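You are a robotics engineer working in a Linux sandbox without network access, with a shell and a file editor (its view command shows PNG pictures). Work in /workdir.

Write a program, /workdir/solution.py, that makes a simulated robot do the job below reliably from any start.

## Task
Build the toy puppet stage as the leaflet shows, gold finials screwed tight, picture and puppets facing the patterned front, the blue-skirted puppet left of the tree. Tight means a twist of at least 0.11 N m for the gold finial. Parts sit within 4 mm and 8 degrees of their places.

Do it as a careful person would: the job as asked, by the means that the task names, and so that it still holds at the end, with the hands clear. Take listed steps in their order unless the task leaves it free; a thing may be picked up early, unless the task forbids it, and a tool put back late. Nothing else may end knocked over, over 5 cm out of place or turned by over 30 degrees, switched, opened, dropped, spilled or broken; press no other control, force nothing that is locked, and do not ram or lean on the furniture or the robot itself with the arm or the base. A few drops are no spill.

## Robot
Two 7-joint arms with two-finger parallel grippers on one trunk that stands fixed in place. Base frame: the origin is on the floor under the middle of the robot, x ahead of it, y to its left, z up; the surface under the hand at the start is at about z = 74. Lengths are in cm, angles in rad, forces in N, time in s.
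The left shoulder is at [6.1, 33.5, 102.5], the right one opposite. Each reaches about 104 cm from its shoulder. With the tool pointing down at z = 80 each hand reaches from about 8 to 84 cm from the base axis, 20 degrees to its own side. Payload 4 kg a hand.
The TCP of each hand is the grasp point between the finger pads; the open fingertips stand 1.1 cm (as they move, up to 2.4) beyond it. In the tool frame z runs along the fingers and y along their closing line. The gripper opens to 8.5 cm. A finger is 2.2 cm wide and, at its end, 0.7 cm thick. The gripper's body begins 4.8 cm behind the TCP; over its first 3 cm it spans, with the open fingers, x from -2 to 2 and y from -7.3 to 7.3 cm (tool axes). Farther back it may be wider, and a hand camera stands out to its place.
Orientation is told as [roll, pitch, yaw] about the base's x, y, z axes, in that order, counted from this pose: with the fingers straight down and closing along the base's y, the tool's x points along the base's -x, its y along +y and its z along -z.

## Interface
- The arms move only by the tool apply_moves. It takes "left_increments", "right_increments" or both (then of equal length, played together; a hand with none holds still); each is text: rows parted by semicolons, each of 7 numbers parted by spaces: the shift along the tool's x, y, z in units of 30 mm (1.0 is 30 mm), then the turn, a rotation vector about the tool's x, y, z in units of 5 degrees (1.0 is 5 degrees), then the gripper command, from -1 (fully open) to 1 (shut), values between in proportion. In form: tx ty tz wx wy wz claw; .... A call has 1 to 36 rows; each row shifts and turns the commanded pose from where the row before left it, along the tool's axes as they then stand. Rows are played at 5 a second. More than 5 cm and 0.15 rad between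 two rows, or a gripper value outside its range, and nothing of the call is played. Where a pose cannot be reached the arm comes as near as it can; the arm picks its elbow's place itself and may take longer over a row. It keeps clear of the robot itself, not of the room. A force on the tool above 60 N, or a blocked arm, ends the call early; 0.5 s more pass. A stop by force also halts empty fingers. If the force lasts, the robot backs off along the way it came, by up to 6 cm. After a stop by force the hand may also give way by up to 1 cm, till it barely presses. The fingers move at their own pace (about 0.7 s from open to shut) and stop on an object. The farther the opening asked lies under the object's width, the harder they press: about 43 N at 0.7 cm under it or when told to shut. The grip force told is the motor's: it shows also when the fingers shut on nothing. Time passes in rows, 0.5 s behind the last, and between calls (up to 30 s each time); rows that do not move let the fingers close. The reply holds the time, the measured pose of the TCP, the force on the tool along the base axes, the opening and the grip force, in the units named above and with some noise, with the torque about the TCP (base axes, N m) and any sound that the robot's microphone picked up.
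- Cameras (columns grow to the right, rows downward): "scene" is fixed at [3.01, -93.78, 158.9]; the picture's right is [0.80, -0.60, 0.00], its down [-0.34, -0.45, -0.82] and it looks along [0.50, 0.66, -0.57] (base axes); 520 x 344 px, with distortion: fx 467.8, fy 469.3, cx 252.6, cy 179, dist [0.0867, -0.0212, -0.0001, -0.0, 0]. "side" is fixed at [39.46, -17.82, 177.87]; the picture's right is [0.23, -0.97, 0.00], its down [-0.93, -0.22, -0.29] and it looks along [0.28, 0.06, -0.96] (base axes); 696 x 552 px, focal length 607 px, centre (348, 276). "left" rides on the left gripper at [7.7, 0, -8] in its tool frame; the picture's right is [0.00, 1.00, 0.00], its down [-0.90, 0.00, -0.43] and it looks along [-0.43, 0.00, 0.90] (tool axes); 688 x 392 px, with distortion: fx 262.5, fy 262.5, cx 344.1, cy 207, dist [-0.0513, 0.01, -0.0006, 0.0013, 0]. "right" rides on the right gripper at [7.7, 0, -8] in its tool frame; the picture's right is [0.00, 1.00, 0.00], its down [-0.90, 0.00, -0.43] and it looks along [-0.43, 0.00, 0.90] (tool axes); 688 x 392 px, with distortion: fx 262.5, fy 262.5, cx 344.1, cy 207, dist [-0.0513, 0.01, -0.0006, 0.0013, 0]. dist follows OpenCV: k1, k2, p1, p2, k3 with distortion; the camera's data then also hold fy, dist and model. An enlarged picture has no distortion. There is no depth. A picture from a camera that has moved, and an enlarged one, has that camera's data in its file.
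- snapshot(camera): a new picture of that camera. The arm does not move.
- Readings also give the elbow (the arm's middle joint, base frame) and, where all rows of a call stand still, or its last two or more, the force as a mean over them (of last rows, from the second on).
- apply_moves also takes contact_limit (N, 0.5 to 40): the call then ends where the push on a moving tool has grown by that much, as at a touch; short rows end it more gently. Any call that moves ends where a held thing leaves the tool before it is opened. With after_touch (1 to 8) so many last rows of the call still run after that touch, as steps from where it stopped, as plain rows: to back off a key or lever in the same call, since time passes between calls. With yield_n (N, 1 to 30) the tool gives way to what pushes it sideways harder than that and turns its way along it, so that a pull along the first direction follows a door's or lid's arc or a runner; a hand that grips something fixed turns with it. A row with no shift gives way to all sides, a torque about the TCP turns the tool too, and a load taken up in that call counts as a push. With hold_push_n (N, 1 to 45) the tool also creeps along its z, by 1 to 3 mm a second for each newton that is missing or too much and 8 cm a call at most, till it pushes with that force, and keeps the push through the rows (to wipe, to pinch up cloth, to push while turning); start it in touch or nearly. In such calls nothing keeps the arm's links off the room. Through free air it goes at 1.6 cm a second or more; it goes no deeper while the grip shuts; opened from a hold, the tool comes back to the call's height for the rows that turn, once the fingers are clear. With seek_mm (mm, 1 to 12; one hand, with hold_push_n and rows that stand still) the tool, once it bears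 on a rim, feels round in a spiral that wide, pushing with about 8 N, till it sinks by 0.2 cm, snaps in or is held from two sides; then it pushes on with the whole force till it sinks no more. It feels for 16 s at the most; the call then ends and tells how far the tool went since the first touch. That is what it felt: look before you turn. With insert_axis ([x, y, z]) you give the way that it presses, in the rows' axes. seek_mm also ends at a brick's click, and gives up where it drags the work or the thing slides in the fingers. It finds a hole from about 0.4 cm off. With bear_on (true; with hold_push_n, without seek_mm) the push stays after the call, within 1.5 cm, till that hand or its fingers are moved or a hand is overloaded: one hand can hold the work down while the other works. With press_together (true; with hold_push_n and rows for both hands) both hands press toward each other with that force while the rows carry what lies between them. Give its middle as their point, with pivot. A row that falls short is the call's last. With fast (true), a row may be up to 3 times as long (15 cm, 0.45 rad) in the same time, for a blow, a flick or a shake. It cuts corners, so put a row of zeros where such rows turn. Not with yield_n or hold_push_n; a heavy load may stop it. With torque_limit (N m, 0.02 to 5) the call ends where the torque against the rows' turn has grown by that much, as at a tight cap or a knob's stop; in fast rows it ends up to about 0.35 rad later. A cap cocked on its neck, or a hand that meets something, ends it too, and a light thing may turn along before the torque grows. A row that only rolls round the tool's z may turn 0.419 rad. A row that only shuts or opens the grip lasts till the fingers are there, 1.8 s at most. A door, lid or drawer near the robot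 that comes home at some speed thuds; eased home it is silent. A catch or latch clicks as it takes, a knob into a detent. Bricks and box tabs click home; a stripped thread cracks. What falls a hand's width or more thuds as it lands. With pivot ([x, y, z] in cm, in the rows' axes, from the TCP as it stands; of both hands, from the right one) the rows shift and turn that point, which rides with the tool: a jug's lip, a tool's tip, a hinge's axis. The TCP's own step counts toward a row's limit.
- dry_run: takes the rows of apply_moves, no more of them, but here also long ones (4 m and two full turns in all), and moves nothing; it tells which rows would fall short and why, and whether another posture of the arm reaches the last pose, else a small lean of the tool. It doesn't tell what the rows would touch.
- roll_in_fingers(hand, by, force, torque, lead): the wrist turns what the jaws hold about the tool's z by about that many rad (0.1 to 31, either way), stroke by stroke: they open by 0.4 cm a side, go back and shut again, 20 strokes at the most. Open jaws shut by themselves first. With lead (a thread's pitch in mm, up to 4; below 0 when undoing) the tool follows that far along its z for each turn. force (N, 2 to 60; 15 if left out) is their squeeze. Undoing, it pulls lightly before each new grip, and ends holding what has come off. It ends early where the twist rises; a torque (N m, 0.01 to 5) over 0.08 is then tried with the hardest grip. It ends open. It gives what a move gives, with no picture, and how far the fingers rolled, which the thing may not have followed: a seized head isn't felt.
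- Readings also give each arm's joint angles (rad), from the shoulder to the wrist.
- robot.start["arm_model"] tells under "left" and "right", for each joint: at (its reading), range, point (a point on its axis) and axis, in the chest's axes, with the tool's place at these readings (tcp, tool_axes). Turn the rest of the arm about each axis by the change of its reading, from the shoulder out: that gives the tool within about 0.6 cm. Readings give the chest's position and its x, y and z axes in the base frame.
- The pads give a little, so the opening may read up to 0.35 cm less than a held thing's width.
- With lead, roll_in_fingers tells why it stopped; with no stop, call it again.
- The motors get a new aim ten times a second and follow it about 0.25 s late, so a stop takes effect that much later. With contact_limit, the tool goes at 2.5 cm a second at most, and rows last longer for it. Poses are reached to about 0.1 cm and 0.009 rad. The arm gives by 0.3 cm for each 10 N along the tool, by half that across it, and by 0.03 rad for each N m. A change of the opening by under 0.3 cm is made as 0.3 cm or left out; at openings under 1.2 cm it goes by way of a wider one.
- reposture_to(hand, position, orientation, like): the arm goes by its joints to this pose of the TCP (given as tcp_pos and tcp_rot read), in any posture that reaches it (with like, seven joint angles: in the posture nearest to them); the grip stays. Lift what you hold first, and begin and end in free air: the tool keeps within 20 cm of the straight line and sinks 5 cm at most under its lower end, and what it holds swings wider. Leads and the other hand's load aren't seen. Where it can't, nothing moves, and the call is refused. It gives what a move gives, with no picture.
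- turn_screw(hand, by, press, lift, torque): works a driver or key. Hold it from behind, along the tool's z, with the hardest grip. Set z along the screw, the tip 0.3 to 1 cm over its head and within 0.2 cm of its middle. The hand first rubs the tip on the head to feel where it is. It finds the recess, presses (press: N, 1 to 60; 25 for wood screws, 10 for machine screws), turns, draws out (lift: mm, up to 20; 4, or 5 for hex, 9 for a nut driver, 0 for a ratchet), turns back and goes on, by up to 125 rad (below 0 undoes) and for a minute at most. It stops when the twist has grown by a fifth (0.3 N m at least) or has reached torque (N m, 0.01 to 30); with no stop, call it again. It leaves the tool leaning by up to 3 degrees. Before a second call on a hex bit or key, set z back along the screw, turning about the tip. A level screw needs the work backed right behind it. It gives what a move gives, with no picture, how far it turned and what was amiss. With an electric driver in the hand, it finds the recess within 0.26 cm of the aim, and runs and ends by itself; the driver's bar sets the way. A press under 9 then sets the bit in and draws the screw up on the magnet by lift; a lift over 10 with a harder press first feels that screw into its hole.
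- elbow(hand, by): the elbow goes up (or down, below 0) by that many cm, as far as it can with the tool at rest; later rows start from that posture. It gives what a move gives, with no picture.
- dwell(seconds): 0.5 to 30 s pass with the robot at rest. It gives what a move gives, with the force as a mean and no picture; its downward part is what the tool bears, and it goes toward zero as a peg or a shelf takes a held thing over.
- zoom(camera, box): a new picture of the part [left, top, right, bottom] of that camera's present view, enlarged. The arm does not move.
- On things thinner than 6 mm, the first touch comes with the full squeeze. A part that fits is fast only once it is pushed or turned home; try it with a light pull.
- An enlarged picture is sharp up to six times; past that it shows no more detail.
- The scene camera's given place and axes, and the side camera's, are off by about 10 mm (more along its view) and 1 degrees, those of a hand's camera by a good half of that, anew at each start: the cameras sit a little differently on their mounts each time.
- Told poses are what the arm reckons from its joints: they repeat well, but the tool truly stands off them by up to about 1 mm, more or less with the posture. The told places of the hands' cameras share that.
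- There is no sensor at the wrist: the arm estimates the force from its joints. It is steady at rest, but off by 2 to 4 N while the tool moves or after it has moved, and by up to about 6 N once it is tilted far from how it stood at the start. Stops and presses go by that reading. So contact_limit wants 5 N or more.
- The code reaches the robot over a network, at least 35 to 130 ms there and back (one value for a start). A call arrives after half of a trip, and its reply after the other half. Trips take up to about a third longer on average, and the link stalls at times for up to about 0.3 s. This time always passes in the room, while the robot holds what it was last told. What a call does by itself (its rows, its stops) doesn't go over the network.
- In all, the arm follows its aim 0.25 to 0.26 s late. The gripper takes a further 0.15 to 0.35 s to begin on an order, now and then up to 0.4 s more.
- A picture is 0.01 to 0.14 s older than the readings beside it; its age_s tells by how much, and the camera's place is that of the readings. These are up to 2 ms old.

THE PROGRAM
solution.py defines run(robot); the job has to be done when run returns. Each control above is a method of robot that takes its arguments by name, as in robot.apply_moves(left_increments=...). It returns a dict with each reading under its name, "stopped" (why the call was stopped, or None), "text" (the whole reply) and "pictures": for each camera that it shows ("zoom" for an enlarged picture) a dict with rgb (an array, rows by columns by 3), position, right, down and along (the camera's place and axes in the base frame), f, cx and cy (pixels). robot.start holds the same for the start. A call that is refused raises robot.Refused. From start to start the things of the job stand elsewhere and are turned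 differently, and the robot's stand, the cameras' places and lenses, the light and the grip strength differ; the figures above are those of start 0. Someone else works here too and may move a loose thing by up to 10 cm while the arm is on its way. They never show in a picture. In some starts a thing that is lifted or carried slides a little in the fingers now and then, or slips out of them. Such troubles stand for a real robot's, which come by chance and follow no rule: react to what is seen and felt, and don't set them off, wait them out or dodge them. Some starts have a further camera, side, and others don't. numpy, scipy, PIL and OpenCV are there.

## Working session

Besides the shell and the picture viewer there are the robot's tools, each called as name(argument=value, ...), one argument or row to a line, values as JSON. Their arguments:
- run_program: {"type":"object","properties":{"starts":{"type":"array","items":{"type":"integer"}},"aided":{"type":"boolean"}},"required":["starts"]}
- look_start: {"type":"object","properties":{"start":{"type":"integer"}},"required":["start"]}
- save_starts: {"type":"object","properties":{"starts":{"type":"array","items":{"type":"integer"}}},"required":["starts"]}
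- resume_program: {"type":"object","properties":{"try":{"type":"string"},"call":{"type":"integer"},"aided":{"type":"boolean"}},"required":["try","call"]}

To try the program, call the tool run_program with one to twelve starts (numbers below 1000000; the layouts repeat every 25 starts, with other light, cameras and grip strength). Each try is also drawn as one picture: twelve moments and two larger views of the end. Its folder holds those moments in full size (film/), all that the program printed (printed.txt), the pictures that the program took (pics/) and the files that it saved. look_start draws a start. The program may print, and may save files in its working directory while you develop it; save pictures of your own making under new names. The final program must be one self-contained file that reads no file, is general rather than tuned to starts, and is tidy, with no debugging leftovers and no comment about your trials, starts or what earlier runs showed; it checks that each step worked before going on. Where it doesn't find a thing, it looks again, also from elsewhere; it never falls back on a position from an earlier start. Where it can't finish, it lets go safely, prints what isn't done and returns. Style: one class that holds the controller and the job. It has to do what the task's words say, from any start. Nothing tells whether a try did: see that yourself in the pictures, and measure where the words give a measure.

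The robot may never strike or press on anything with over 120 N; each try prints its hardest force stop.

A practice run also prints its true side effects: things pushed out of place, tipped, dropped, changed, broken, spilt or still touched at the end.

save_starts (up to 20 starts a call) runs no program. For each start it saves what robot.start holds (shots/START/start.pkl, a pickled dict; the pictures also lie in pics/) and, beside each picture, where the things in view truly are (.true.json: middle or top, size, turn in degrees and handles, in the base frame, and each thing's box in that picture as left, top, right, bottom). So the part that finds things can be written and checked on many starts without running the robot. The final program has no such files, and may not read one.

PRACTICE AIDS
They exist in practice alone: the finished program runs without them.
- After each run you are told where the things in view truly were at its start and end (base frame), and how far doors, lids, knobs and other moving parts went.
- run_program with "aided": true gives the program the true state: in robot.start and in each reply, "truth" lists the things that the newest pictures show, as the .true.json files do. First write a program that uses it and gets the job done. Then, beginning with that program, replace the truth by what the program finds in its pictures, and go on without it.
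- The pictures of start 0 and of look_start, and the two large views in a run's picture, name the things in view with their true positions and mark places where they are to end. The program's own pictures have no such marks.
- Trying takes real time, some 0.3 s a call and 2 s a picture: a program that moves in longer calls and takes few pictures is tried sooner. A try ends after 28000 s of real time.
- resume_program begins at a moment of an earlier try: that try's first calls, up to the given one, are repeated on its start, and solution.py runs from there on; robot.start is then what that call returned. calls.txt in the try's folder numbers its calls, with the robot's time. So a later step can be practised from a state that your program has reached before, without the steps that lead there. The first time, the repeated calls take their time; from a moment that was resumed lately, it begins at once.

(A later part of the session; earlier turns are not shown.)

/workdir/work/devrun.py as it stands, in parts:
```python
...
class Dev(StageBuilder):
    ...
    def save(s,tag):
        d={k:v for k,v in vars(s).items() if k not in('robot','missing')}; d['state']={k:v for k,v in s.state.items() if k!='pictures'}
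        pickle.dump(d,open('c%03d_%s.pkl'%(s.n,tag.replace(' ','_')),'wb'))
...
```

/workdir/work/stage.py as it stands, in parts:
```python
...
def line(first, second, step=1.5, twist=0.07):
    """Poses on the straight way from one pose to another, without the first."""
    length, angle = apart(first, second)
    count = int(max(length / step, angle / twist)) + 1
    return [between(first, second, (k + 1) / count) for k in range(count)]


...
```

```bash
cd /workdir/work; cat > mz.py <<'EOF'
import sys,glob,json,os
from PIL import Image,ImageDraw
run=sys.argv[1]; a,b=int(sys.argv[2]),int(sys.argv[3]); cols=int(sys.argv[4]) if len(sys.argv)>4 else 4
calls=[l.split() for l in open(f'{run}/calls.txt')]
z=[int(c[0]) for c in calls if c and c[0].isdigit() and c[-1]=='zoom']
pics=sorted(glob.glob(f'{run}/pics/*_zoom.png'),key=lambda p:int(os.path.basename(p).split('_')[0]))
print(len(z),len(pics))
sel=[(c,p) for c,p in zip(z,pics) if a<=c<=b]
W=1600//cols; H=int(W*392/688)
im=Image.new('RGB',(W*cols,H*((len(sel)+cols-1)//cols)))
for k,(c,p) in enumerate(sel):
    t=Image.open(p).convert('RGB').resize((W,H)); ImageDraw.Draw(t).text((3,3),f'{c} {os.path.basename(p)}',fill=(0,255,255))
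    im.paste(t,(k%cols*W,k//cols*H))
im.save('m.png')
EOF
python3 mz.py ../runs/055_start812 191 232 4; grep -n "backdrop" -A6 src/e_plan.py | head -80
```

```text
406 406
124:    "backdrop": handling(both_ends(11.8, 0), 15, pinches(
125:        "backdrop", [X], 0.5, [(0, y, 14.8) for y in (0, 2, -2, 4, -4, 6, -6, 8, -8, 10, -10)],
126-        range(0, 61, 10), [3.8, 5, 6.2]), hover=(-3.5, 0, 1), inset=0.13),
127-    "gable": handling(both_ends(STUD_AT[1], 0), 2.8, pinches(
128-        "gable", [X], 1.3, [(0, 0, 3.7)], (0, 10, 20, 30, 40), [2, 0.7], 1.85), twins=2),
129-    "finial": handling([(0, 0, 0)], 1.2, pinches(
130-        "finial", [Y], 2.5, [(0, 0, 1.4)], (0, 15, 30, 40, 50), [1], 0.3), twins=12, short=0.5),
131-    "trestle": handling([(0, 0, -1.7)], 1.7, pinches(
--
162:    "backdrop": fallen(toppled(0) + [rest for tilt in (30, 50, 90) for rest in toppled(tilt, rolls=2)],
163-                       (X, 0.5, [*both_ends(10, 7.4), *both_ends(10, 12.8), *both_ends(10, 2)])),
164-    "gable": fallen(toppled(0) + toppled(92), (Z, 1.6, both_ends(10.3, 0.8) + both_ends(12, 0.8))),
165-    "finial": fallen(toppled(0) + toppled(90) + toppled(128), (None, 2.5, heights(0.9))),
166-    "trestle": fallen(toppled(90, X) + toppled(90) + toppled(180) + toppled(0),
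167-                      (X, 4.4, heights(1.6)), (Y, 1.4, heights(1.2))),
168-    "trunk": fallen(toppled(0, rolls=8, about_axis=Y), *(
--
182:    ("backdrop", "backdrop", pose((POST_AT[0], 0, 0)), POSTS),
183-    ("gable", "gable", pose((POST_AT[0], 0, 15)), POSTS),
184-    ("right finial", "finial", pose((STUD_AT[0], -STUD_AT[1], 16.6)), ["right post"]),
185-    ("left finial", "finial", pose((*STUD_AT, 16.6)), ["left post"]),
186-    ("right trestle", "trestle", pose((TRESTLE_AT[0], -TRESTLE_AT[1], 0)), ["floor"]),
187-    ("left trestle", "trestle", pose((*TRESTLE_AT, 0)), ["floor"]),
188-    ("trunk", "trunk", pose((TRESTLE_AT[0], 0, 3.3)), TRESTLES),
--
201:    "figure holder": [{"backdrop": pose((5.95, 0, -1.8)), **dict(zip(order, FIGURE_SOCKETS))}
202-                      for order in itertools.permutations(FIGURES)],
203-}
204-
205-# Room that the hands keep out of, from the floor's foot: the wall, and the cabinet with its fan.
206-ROOM = [block((36, 60), 150, (0, 150)), block((-17, 45), (61, 110), (0, 18)),
207-        block((-5, 36), (62, 110), (18, 65))]
```

View /workdir/work/m.png

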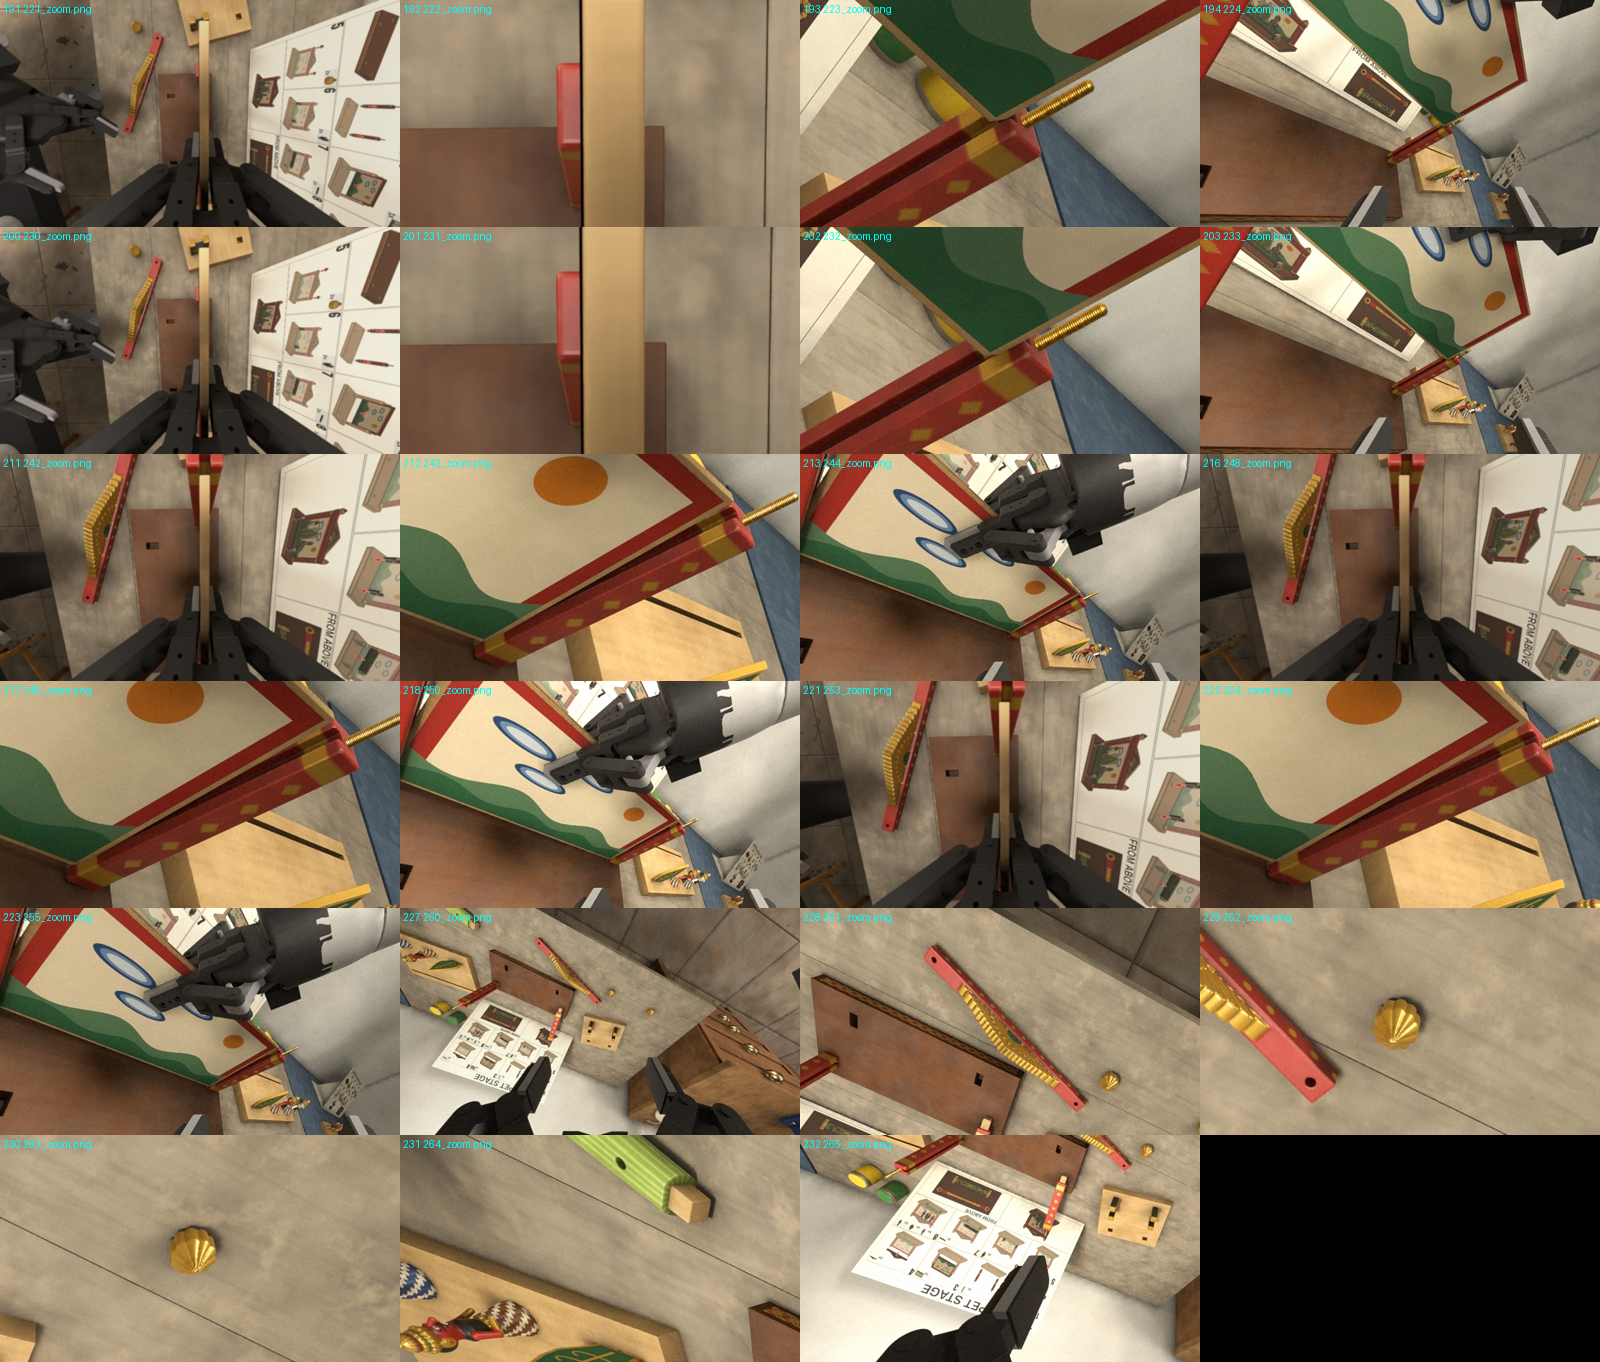

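```bash
cd /workdir/work; python3 - <<'EOF'
from PIL import Image
p='../runs/055_start812/pics/'
n=['230','233','242','244','253','255']
im=Image.new('RGB',(1600,456*3))
for k,x in enumerate(n):
    t=Image.open(p+x+'_zoom.png').convert('RGB'); print(t.size); im.paste(t.resize((800,456)),(k%2*800,k//2*456))
im.save('m.png')
EOF
python3 mz.py ../runs/055_start812 140 190 4 >/dev/null; mv m.png m2.png; python3 - <<'EOF'
from PIL import Image
p='/workdir/runs/055_start812/pics/'
n=['230','233','242','244','253','255']
im=Image.new('RGB',(1600,456*3))
for k,x in enumerate(n):
    t=Image.open(p+x+'_zoom.png').convert('RGB'); im.paste(t.resize((800,456)),(k%2*800,k//2*456))
im.save('/workdir/work/m.png')
EOF
```

```text
(688, 389)
(688, 389)
(688, 389)
(688, 389)
(688, 389)
(688, 389)
```

View /workdir/work/m.png

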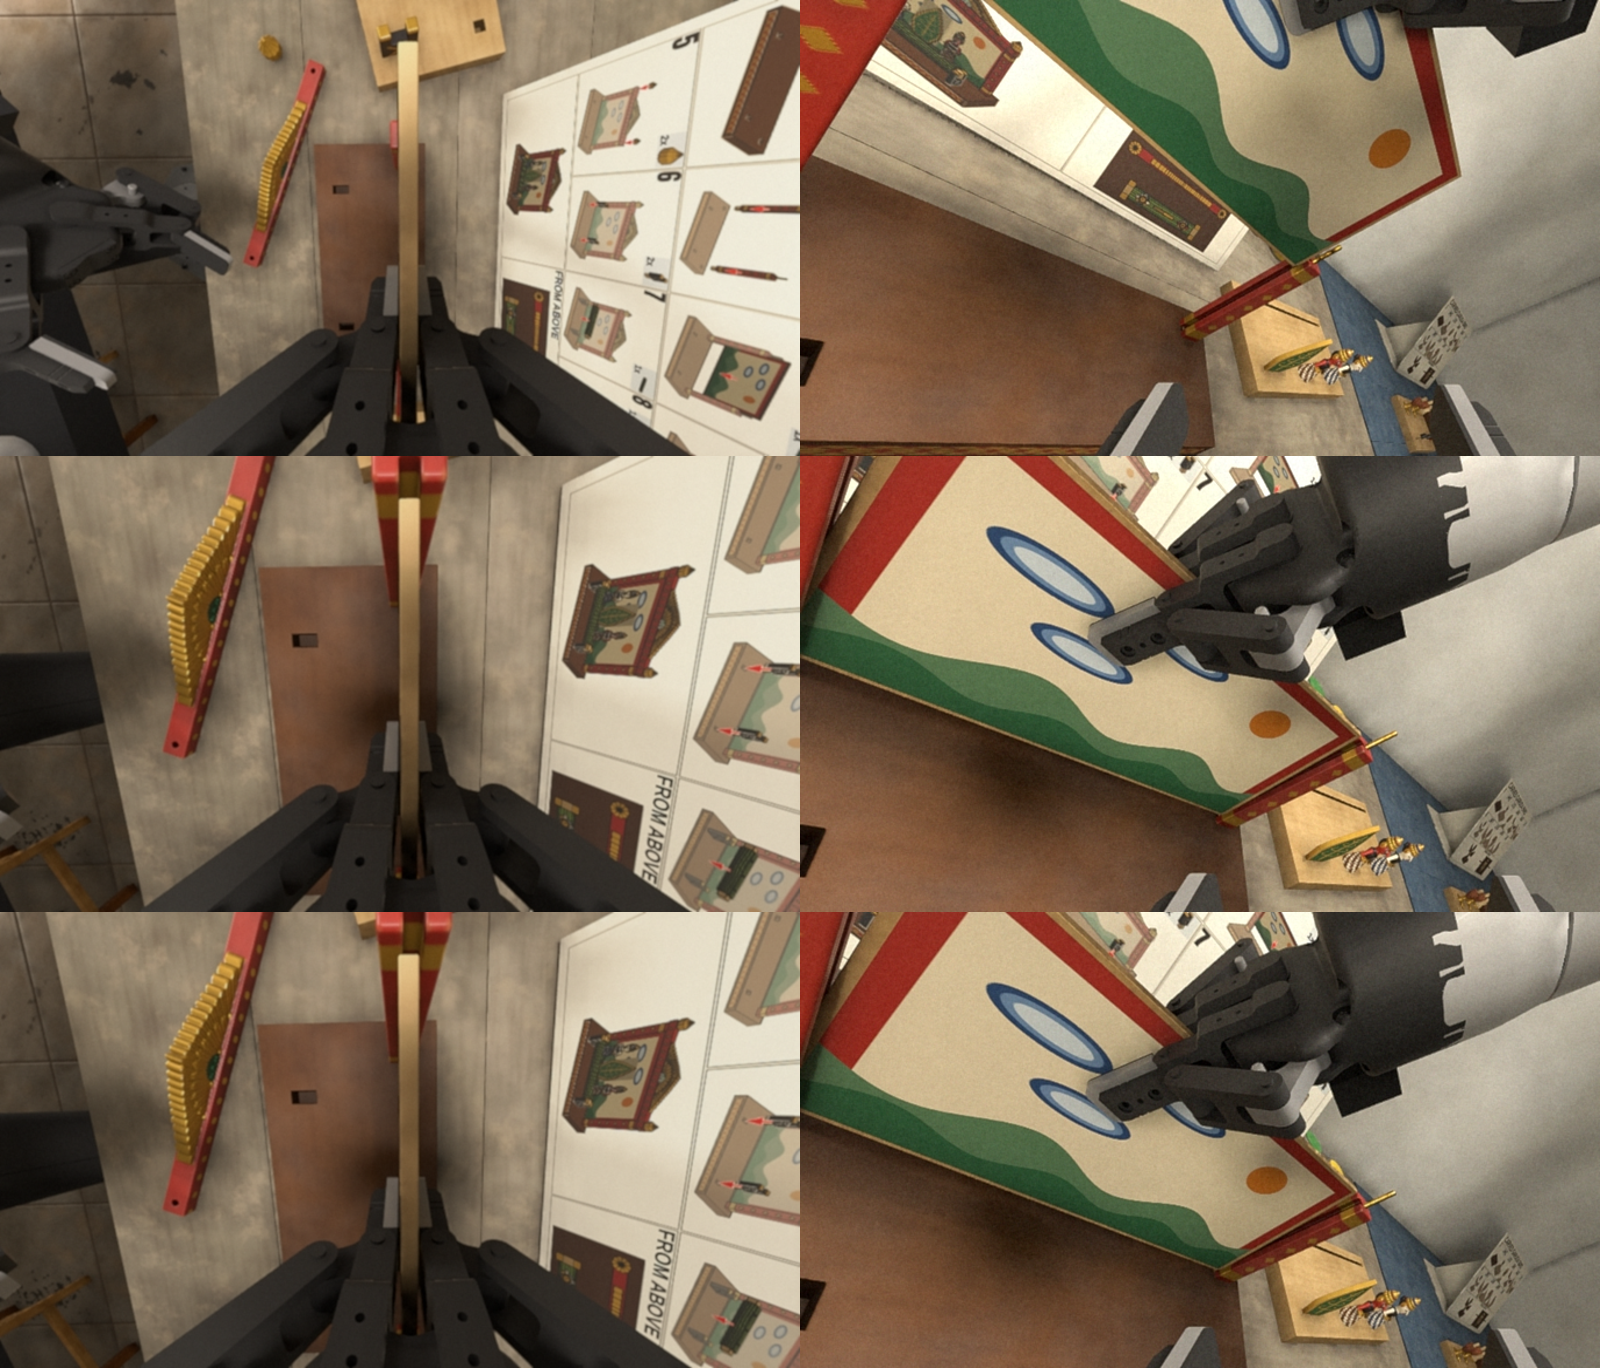

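View /workdir/work/m2.png

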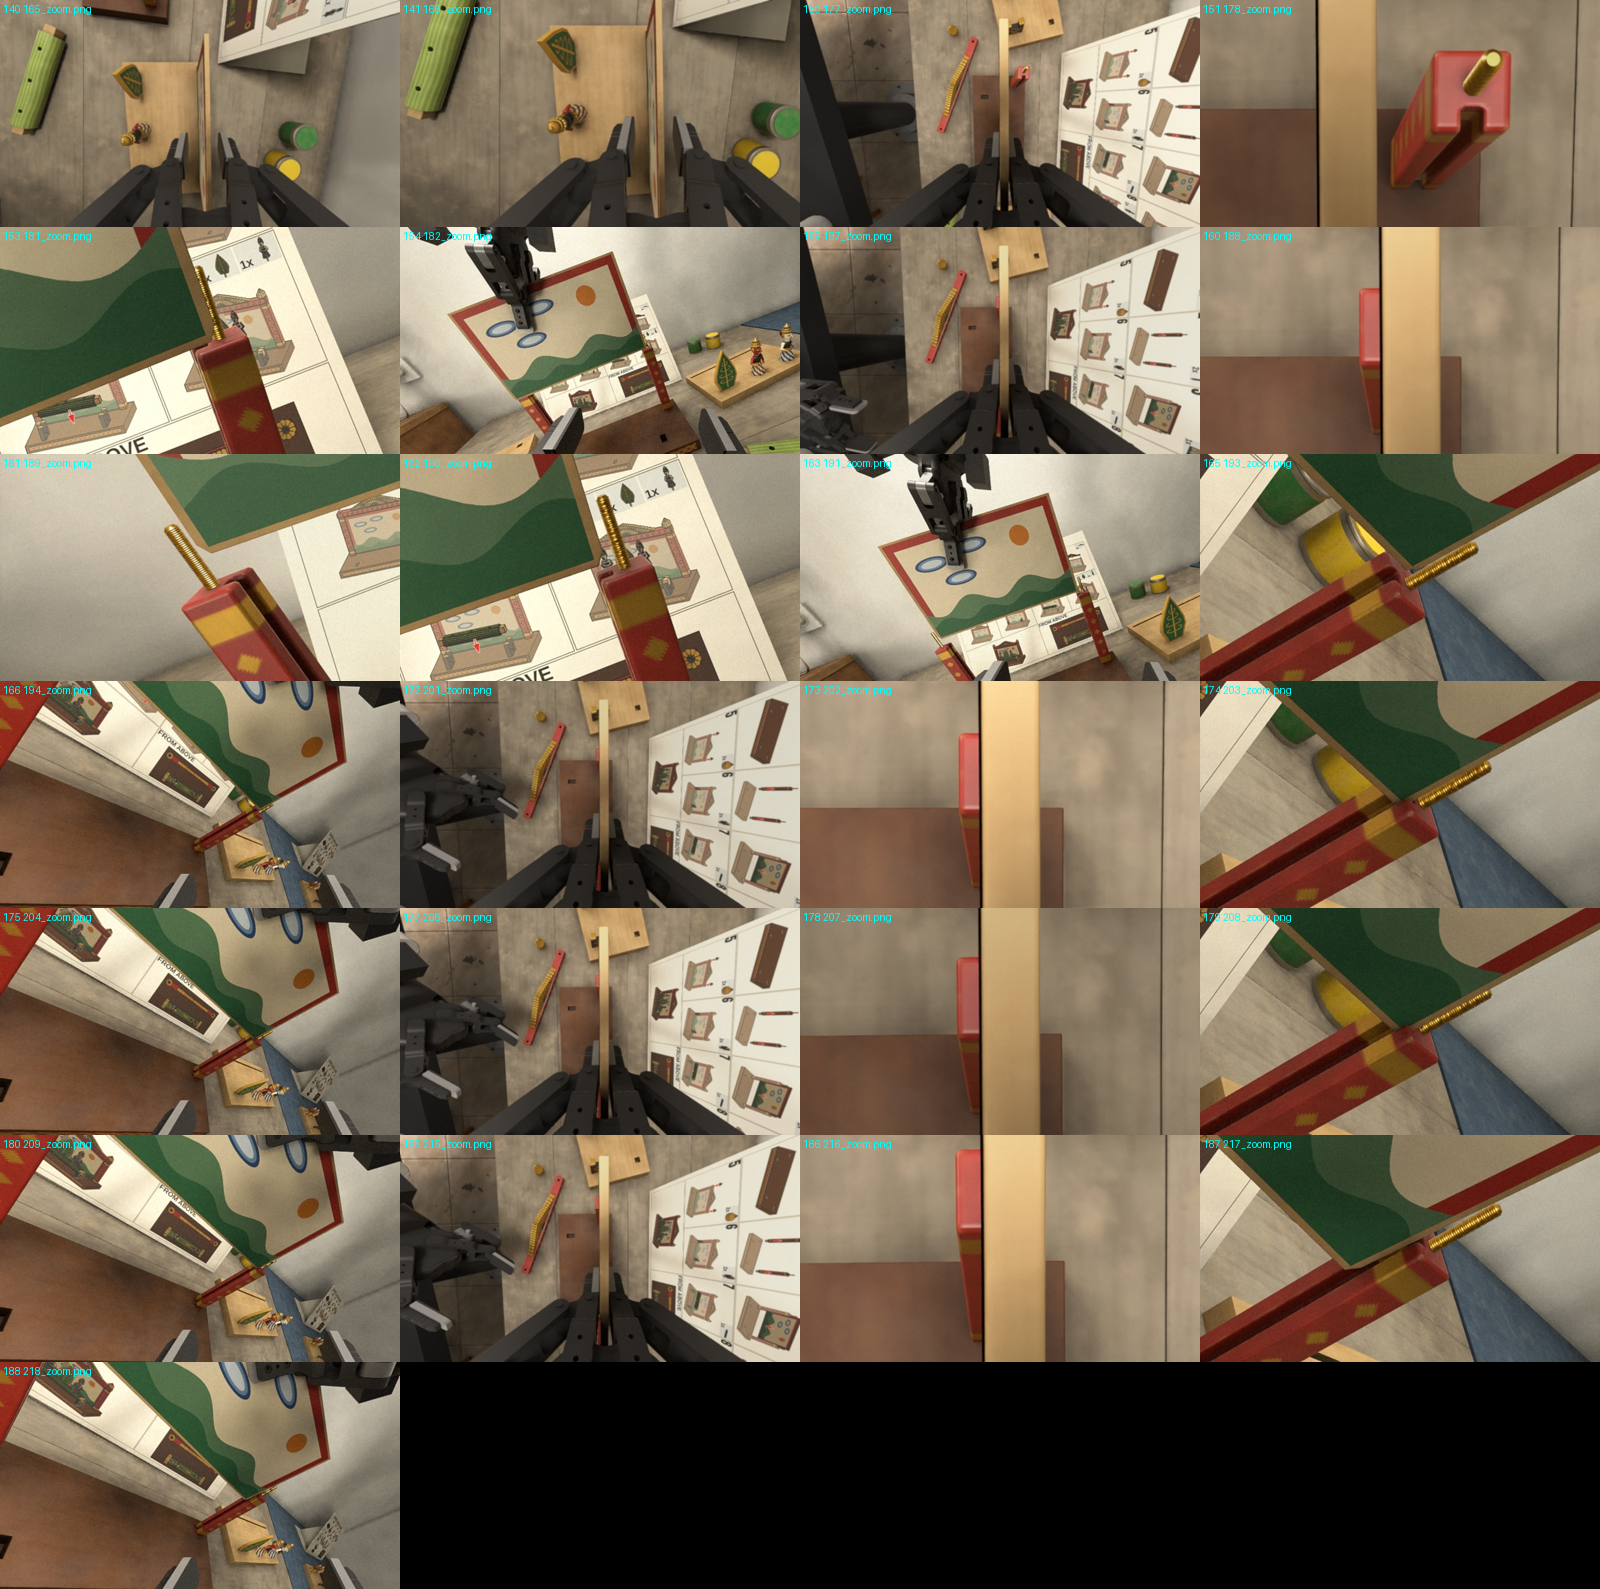

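```bash
cd /workdir/work; cat ../runs/055_start812/pics/233_zoom.json; echo; python3 - <<'EOF'
import json,numpy as np,cv2
from PIL import Image,ImageDraw
p='/workdir/runs/055_start812/pics/'
def load(n):
    j=json.load(open(p+f'{n}_zoom.json')); return j,np.array(Image.open(p+f'{n}_zoom.png').convert('RGB'))
def KR(j):
    K=np.array([[j['f'],0,j['cx']],[0,j['f'],j['cy']],[0,0,1]]); R=np.array([j['right'],j['down'],j['along']]); return K@R
ref,_=load('243')
ims=[]
for n in ['203','217','232','243','244','254']:
    j,im=load(n); print(n,np.round(j['position'],2))
    H=np.diag([800/688,800/688,1])@KR(ref)@np.linalg.inv(KR(j))
    w=cv2.warpPerspective(im,H,(800,456))
    t=Image.fromarray(w); d=ImageDraw.Draw(t)
    for x in range(0,800,50): d.line([(x,0),(x,456)],fill=(0,255,255) if x%100==0 else (0,120,120))
    for y in range(0,456,50): d.line([(0,y),(800,y)],fill=(0,255,255) if y%100==0 else (0,120,120))
    ims.append(t)
im=Image.new('RGB',(1600,456*3))
for k,t in enumerate(ims): im.paste(t,(k%2*800,k//2*456))
im.save('m.png')
EOF
grep -n "LEAD\|SWAYING\|PINCHED\|TRIAL_OFFSETS\|^TOUCH\|ATTEMPTS\|GOES" src/[a-e]*.py
```

```text
{"position": [55.34, 1.8, 99.76], "right": [-0.3278, -0.4402, 0.8359], "down": [-0.8818, -0.1749, -0.4379], "along": [0.3389, -0.8807, -0.3309], "f": 311.2, "cx": 444.2, "cy": 262.4, "age_s": 0.022}
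203 [55.34  1.8  99.76]
217 [55.33  1.8  99.76]
232 [55.34  1.8  99.76]
243 [55.34  1.8  99.76]
244 [55.34  1.8  99.76]
254 [55.34  1.8  99.76]
src/e_plan.py:215:SWAYING = (0.03, 0.03, 0.02, 0.012, 0.012, 0.01)
src/e_plan.py:222:PINCHED = (0.4, 0.15, 0.4, 0.005, 0.08, 0.005)
src/e_plan.py:226:TOUCH = 6  # N
src/e_plan.py:228:LEAD = 1.0  # of a long part's first tip over its second
src/e_plan.py:231:ATTEMPTS, GOES = 7, 3  # at a step, and with one grip
src/e_plan.py:235:TRIAL_OFFSETS = np.array([0 * X, 0 * X, X, -X, Y, -Y, *(1.4 * grid(SIDES, SIDES, [0]))]) * 0.07
```

View /workdir/work/m.png

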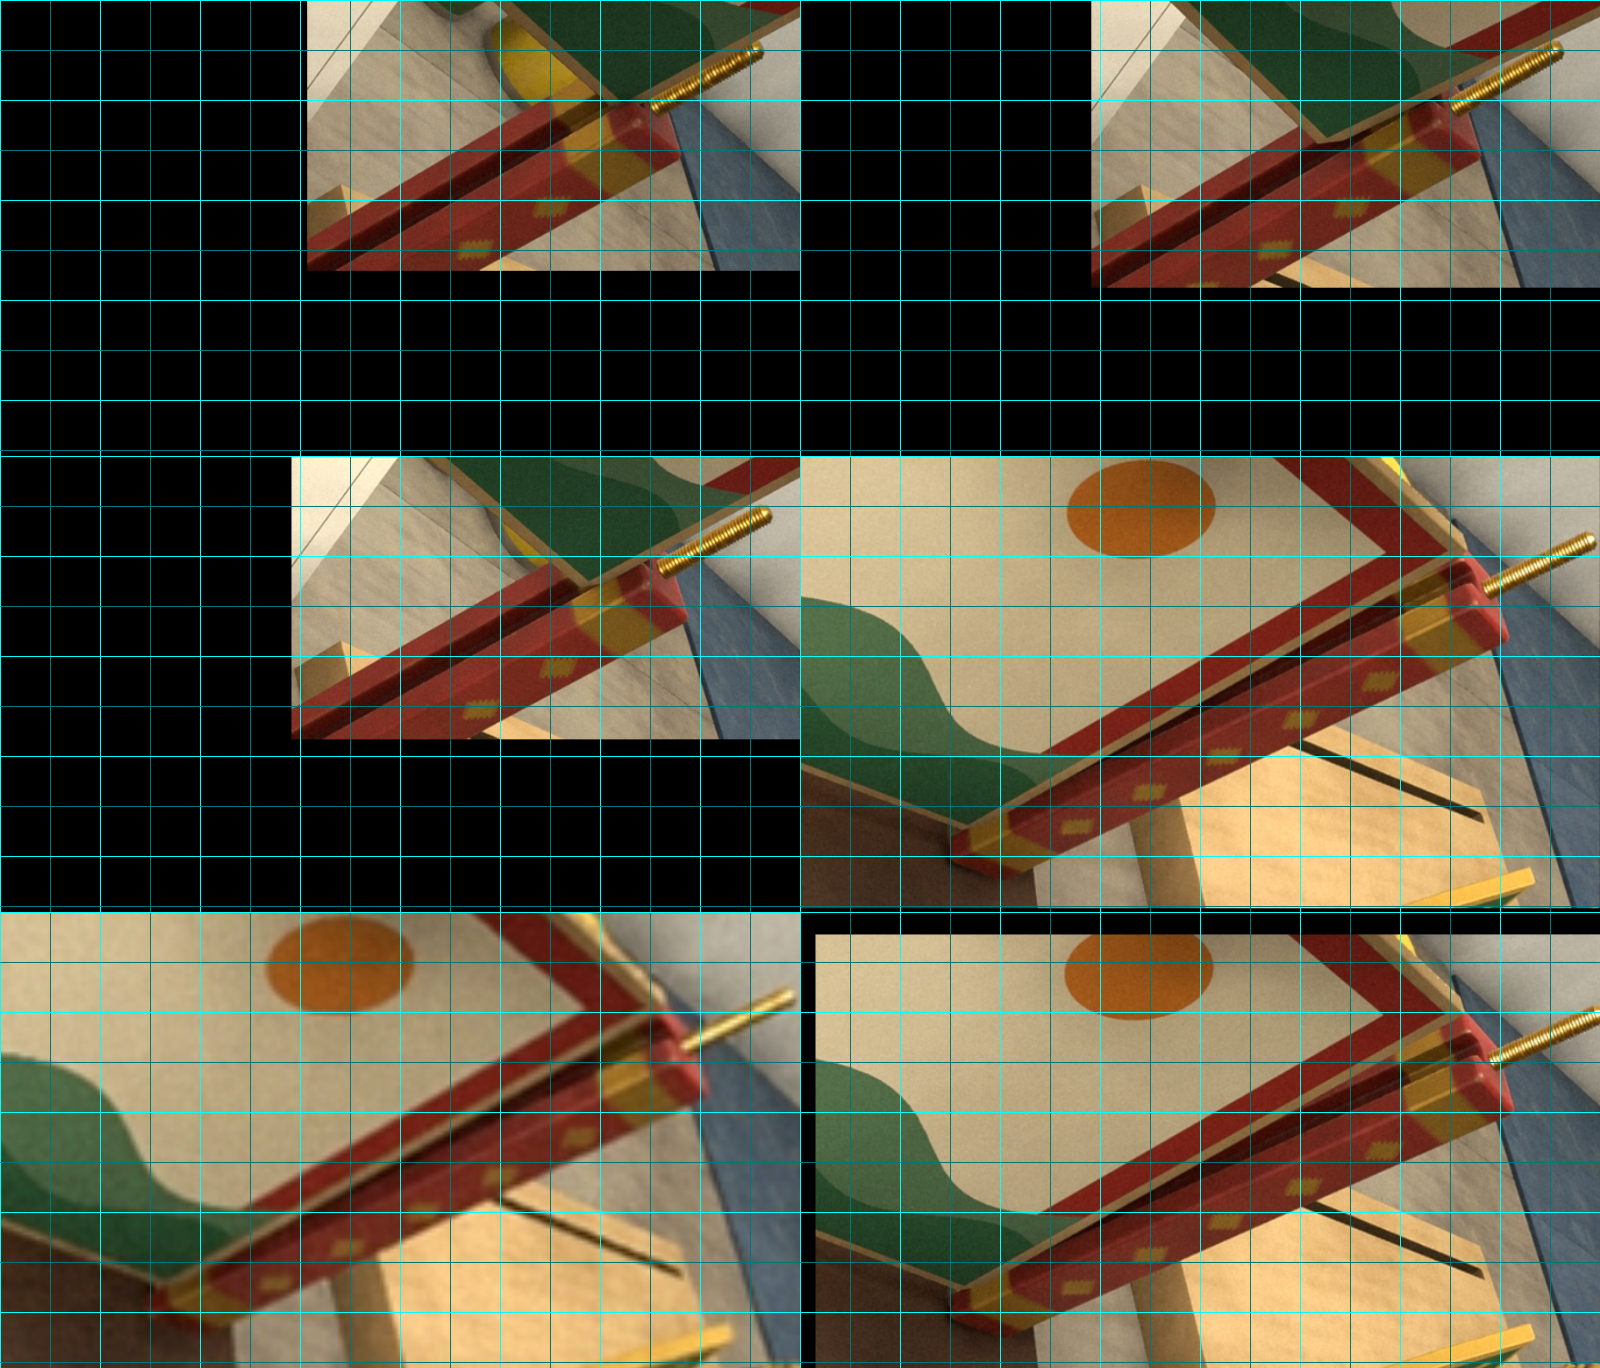

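```bash
cd /workdir/work; cat mock.py; cat stress.py; cat mk.sh; sed -n 208,235p src/e_plan.py; grep -n "def doubt" -A10 src/*.py; grep -n "def handling" -A14 src/e_plan.py
```

```text
"""kinematic mock: checks planning on all layouts without pictures"""
import sys,time,copy,traceback
from off import *
import stage
class Fake:
    class Refused(Exception): pass
    def __init__(s,n):
        s.start=pickle.load(open('/workdir/shots/%d/start.pkl'%n,'rb')); st=s.start
        chest=pose(st['chest position'],np.transpose(st['chest axes']))
        s.arms={h:arm_of(st['arm_model'][h],chest) for h in HANDS}; s.q={h:np.array(st[h+'_joint angles']) for h in HANDS}
        s.cmd={h:forward(s.arms[h],s.q[h])[0] for h in HANDS}; s.open={h:8.5 for h in HANDS}; s.t=0; s.width={h:0 for h in HANDS}; s.calls=0; s.worst=0; s.elbows=0; s.reps=0; s.wide={h:Record(**{**vars(a),'low':a.low-.1,'high':a.high+.1}) for h,a in s.arms.items()}
    def reply(s,stopped=None):
        r=dict(stopped=stopped,time=s.t,text='')
        for h in HANDS:
            T=forward(s.arms[h],s.q[h])[0]; r[h+'_tcp_pos']=T[:3,3]; r[h+'_tcp_rot']=Rotation.from_matrix(T[:3,:3]@TOOL_DOWN).as_euler('xyz'); r[h+'_joint angles']=s.q[h].copy(); r[h+'_opening']=s.open[h]; r[h+'_torque']=r[h+'_ft_force']=np.zeros(3)
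        return r
    def elbow(s,hand,by):
        a=s.arms[hand]; q=s.q[hand]; s.t+=2; s.elbows+=1
        z0=forward(a,q)[1][3,2]
        for _ in range(200):
            if forward(a,q)[1][3,2]>z0+by: break
            T,P,A=forward(a,q); J=np.c_[np.cross(A,T[:3,3]-P),30*A].T; n=np.linalg.svd(J)[2][-1]*.02
            up=[forward(a,q+k*n)[1][3,2]-P[3,2] for k in(1,-1)]
            if max(up)<.002: break
            t=follow(a,q+n*(1 if up[0]>up[1] else -1),[s.cmd[hand]])
            if t is None or (np.minimum(t[-1]-a.low,a.high-t[-1])<.07).any(): break
            q=t[-1]
        s.q[hand]=q; return s.reply()
    def reposture_to(s,hand,position,orientation,like):
        s.t+=15; s.reps+=1; s.q[hand]=np.array(like); s.cmd[hand]=forward(s.arms[hand],s.q[hand])[0]; return s.reply()
    def apply_moves(s,**kw):
        s.calls+=1
        for h in HANDS:
            if h+'_increments' not in kw: continue
            rows=[np.array(r.split(),float) for r in kw[h+'_increments'].split(';')]; assert len(rows)<=36
            for r in rows:
                assert norm(r[:3])*3<=5 and np.radians(norm(r[3:6])*5)<=(.419 if norm(r[3:5])<1e-4 else .15),r
                goal=s.cmd[h]@pose(r[:3]*3,turn(np.radians(r[3:6]*5))); tr=follow(s.wide[h],s.q[h],line(s.cmd[h],goal,.6,.025)+[goal])
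                if tr is None: print('   !! falls short',h,s.q[h]); return s.reply()
                s.q[h]=tr[-1]; s.cmd[h]=goal; s.t+=max(.2,norm(r[:3])*3/2.5 if 'contact_limit' in kw else 0); s.worst=max(s.worst,strain(s.arms[h],s.q[h]))
                w=max((1-r[6])/2*8.5,s.width[h]); 
                if abs(w-s.open[h])>.3 and len(rows)==1: s.t+=.8
                s.open[h]=w
        s.t+=.65; return s.reply()
RANGES={'leaflet':((10,19),(-4,5),(-11,8)),'post holder':((-4.5,9),(26,35),(-36,36)),'figure holder':((-3,9),(-37.5,-28),(-24,24)),'gable':((-16,-9),(1,14),(-24,24)),'trunk':((-18,-14),(-28,-20),(-18,10)),'right finial':((-20,-4),(18,38),(-36,36)),'left finial':((-20,-2),(32,44),(-36,36))}
def random_layout(T,rng):
    F=T['floor']; out={'floor':F}; P=[Record(form=SHAPES['floor'],pose=F)]
    for k,r in RANGES.items():
        form=SHAPES[k.split()[-1] if 'finial' in k else k]
        for _ in range(999):
            x,y,a=(rng.uniform(*v) for v in r); G=F@pose((x,y,0),turn(np.radians(a)*Z)); G[2,3]=T[k][2,3]
            if 'finial' in k and rng.random()<.3: G=shifted(G,turn(rng.uniform(0,7)*Z)@X*rng.uniform(3,10))
            Q=[Record(form=form,pose=G)]+[Record(form=SHAPES[n if n in SHAPES else n.split()[-1]],pose=G@S) for n,S in PACKINGS.get(k,[{}])[0].items()]
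            sk=np.insert(np.vstack([place(q.pose,q.form.skin) for q in Q]),3,0,axis=1)
            if clearance(sk,P)>(1.5 if 'finial' in k else .3) and all(clearance(np.insert(place(p.pose,p.form.skin),3,0,axis=1),Q)>.3 for p in P): break
        out[k]=G; P+=Q
    return out
class Mock(StageBuilder):
    def __init__(s,n):
        super().__init__(Fake(n%25)); s.n=n; s.state=s.robot.reply(); s.bias={h:np.zeros(3) for h in HANDS}; s.pics=0; s.log=[]
        P=layout(n); by=lambda k:[p.pose for p in P if p.kind==k]; T={k:by(k)[0] for k in('floor','post holder','figure holder','gable','trunk')}
        T['right finial'],T['left finial']=by('finial'); rng=np.random.default_rng(n)
        T['leaflet']=T['floor']@pose((rng.uniform(14,17),rng.uniform(-3,3),-2.4),turn(rng.uniform(-.15,.15)*Z)); s.T=T
        if n>=1000: s.T=random_layout(T,rng)
    def photo(s,hand,points=None): s.pics+=1; return Record(hand=hand,pose=s.camera(hand))
    def search(s,part,views):
        part.pose=s.T[part.name].copy(); part.fit=1
        if part.packings: part.packings=[dict(part.packings[0])]; s.tidy(part)
        return True
    def stroke(s,hand,part,sq,tools):
        super().stroke(hand,part,sq,tools); part.true=min(getattr(part,'true',0)+(len(tools)-1)*STROKE_STEP,THREAD+.7)
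    def flutes(s,hand,part): return np.array([np.exp(1j*FLUTES*getattr(part,'true',0))])
    def confirm(s,*a): pass
    def choose_stroke(s,part,f):
        t=time.process_time(); r=super().choose_stroke(part,f); s.robot.width[r[0]]=2.5; s.log.append('      stroke %s n %d z %s %.1fs'%(r[0],len(r[2]),r[1].pose[:3,2].round(2),time.process_time()-t)); return r
    def spot(s,hand,part,*a): s.pics+=1
    def grasp(s,hand,part,grip,stance):
        s.robot.width[hand]=grip.width; super().grasp(hand,part,grip,stance)
    def choose_grip(s,part,anyhow):
        t=time.process_time(); p=super().choose_grip(part,anyhow)
        if p is None: return p
        p.cost=p.grip.cost
        if not part.fallen and (anyhow or p.grip.gap<1): print('   NOTE',part.name,anyhow,p.passing,p.grip.gap)
        T=s.entry(part,0)@p.grip.pose; T=inv(s.parts['floor'].pose)@T
        s.log.append('%-13s %-5s cost %4.1f at %s z %s cam %s  %.1fs'%(part.name,p.hand,p.cost,p.grip.pose[:3,3].round(1),T[:3,2].round(2),T[:3,0].round(1),time.process_time()-t)); return p
    def watch(s,hand,marks,earlier,needed):
        t=time.process_time(); t0=s.robot.t; ok=super().watch(hand,marks,earlier,needed); d=s.camera(hand)[:3,3]-marks.mean(0)
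        s.log.append('      watch %s az %4.0f el %2.0f d %2.0f seen %.2f own %d  %.1fs cpu %.1f'%(hand,np.degrees(np.arctan2(d[1],d[0])),np.degrees(np.arcsin(d[2]/norm(d))),norm(d),s.visible(s.camera(hand)[:3,3],marks,s.robot_balls(OTHER[hand])),len(earlier),s.robot.t-t0,time.process_time()-t)+' %s doubt %.1f'%(ok,doubt([*earlier,unit(d)]))); return ok
    def check(s,hand,part,short=0):
        f=s.parts['floor']; f.packings[0][part.name]=shifted(part.seat,short*Z); s.tidy(f)
    def release(s,hand,*a):
        s.robot.width[hand]=0; super().release(hand,*a)
def nofit(freedoms,*a,**k):
    for g,_,_ in freedoms:
        for p in g: p.fit=1; p.seen=20
stage.fit=nofit; stage.trial=lambda p,f,*a:Record(pose=f,score=1.5,fit=.7); stage.match=lambda form,views,frames,*a,**k:(0,frames[len(frames)//2]); stage.template=lambda *a,**k:0; stage.agreement=lambda *a:[1]
def note(*a):
    e=sys.exc_info()[1]
    if e is not None: print('   TROUBLE',e,'<'.join(f.name for f in traceback.extract_tb(e.__traceback__)[::-1][:6]))
stage.print=note
if __name__=='__main__':
    for n in eval(sys.argv[1]):
        t=time.process_time(); m=Mock(n); err=''
        try: m.build()
        except Exception as e: err=repr(e)+' '+'<'.join(f.name for f in traceback.extract_tb(e.__traceback__)[::-1])+(traceback.format_exc() if not isinstance(e,RuntimeError) else '')
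        if len(sys.argv)>2: print('\n'.join(m.log))
        print(n,'sim %.0f s, calls %d pics %d cpu %.0f strain %.1f elbows %d reps %d'%(m.robot.t,m.robot.calls,m.pics,time.process_time()-t,m.robot.worst,m.robot.elbows,m.robot.reps),sum(p.done for p in m.parts.values()),err,m.log[-1] if err and m.log else '',flush=True)
from mock import *
class S(Mock):
    inner=0
    def travel(s,hand,goals,then=(),right_of_way=True,needed=True):
        if np.random.random()<.25:
            arm=s.arms[hand]; Q=postures(arm,s.tool(hand)); Q=Q[(Q[:,1]>0)&(strain(arm,Q)<2.5)] if len(Q) else Q
            Q=[q for q in Q if clearance(link_balls(arm,q),s.known(s.held[hand])+s.room)>3 and ball_gap(link_balls(arm,q),s.bulk(OTHER[hand]))>3]
            if len(Q): s.robot.q[hand]=Q[np.random.randint(len(Q))].copy(); s.robot.cmd[hand]=forward(arm,s.robot.q[hand])[0]; s.state={**s.state,**s.robot.reply()}
        return super().travel(hand,goals,then,right_of_way,needed)
for n in eval(sys.argv[1]):
    np.random.seed(n); m=S(n)
    try: m.build()
    except Exception: traceback.print_exc()
    print(n,sum(p.done for p in m.parts.values()),m.robot.reps,round(m.robot.t),flush=True)
#!/bin/sh
cd /workdir/work; python - <<'PY'
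import glob
open('stage.py','w').write('\n\n'.join(open(f).read().strip('\n')+'\n' for f in sorted(glob.glob('src/*.py'))).replace('\n\n\n    # ----','\n\n    # ----'))
PY
TABLE = block((-45, 60), 150, (-10, -0.2))
TABLE_FRONT = 44  # the least x at which a thing lies safely on the table

# How far things may be from where they are thought to be: along and about a frame's axes.
SLIDING = (0.5, 0.5, 0.03, 0.001, 0.001, 0.06)
RESTING = (0.06, 0.06, 0.02, 0.001, 0.001, 0.003)
STANDING = (0.04, 0.04, 0.02, 0.003, 0.003, 0.01)
SWAYING = (0.03, 0.03, 0.02, 0.012, 0.012, 0.01)
TIPPING = (0.1, 0.1, 0.02, 0.03, 0.03, 0.02)
CENTRING = (0.3, 0.3, 0.01, 0.001, 0.001, 0.001)
LOOSE = (0.3, 0.3, 0.3, 0.04, 0.04, 0.06)
LYING = (0.5, 0.5, 0.15, 0.02, 0.02, 0.3)
LEANING = (0.5, 0.5, 0.5, 0.15, 0.15, 0.15)
ROLLING = (0.001, 0.001, 0.001, 0.001, 0.001, 0.12)
PINCHED = (0.4, 0.15, 0.4, 0.005, 0.08, 0.005)

AWKWARD = 9  # the cost of a grip that is better handed over
LEVELS = np.array([0, 1.2, 2.3])  # on the table, against a board and on it
TOUCH = 6  # N
CROSSED = 2.2  # the doubt that is left by two good lines of sight
LEAD = 1.0  # of a long part's first tip over its second
STROKE_STEP, SHORT_STROKE = 0.14, 3  # rad, steps
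LIGHT, FIRM = 0.4, 0.75  # squeezes; the light one slips round a finial at about 0.15 N m
ATTEMPTS, GOES = 7, 3  # at a step, and with one grip
MEETING_SPACE = (42, -12, 102), (57, 12, 112)
LAYING_SPACE = (50, -45, -np.pi), (70, 30, np.pi)  # x, y and turn
LOOKOUTS = [(0, 0, 0), (6, 10, 0), (6, -12, 0), (-4, 0, -8)]
TRIAL_OFFSETS = np.array([0 * X, 0 * X, X, -X, Y, -Y, *(1.4 * grid(SIDES, SIDES, [0]))]) * 0.07
src/c_seeing.py:224:def doubt(sights):
src/c_seeing.py-225-    """How unsure a point's place over the table is, when it is seen along some lines."""
src/c_seeing.py-226-    sights = np.reshape(sights, (-1, 3))
src/c_seeing.py-227-    known = np.diag([0.02, 0.02, 0.1]) + len(sights) * np.eye(3) - sights.T @ sights
src/c_seeing.py-228-    return np.sqrt(np.trace(inv(known)[:2, :2]))
src/c_seeing.py-229-
src/c_seeing.py-230-
src/c_seeing.py-231-def outline(part, view, parts):
src/c_seeing.py-232-    """Visible points of a part's outline, with the outward normal and inner colour of each."""
src/c_seeing.py-233-    form, eye = part.form, place(inv(part.pose), view.pose[:3, 3])
src/c_seeing.py-234-    facing = form.sides[..., :3] @ eye + form.sides[..., 3] > 0
98:def handling(tips, depth, grips, twins=1, hover=(0, 0, 3), short=0.0, inset=0.0, axles=()):
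99-    """How a kind of part goes in.
100-
101-    Its tips sink by `depth` into their mouths, or stop `short` of that; each is aimed an `inset`
102-    toward the other. It looks the same in `twins` turns about z. It is first measured at `hover`
103-    from where the tips meet the mouths. Between the pads it may roll about the z of its `axles`.
104-    """
105-    tips = np.array(tips, float)
106-    return Record(tips=tips, mouths=tips + depth * Z - inset * np.sign(tips) * Y, depth=depth,
107-                  grips=grips, twins=twins, hover=np.array(hover, float), short=short, axles=axles)
108-
109-
110-def both_ends(y, z):
111-    return [(0, y, z), (0, -y, z)]
112-
```

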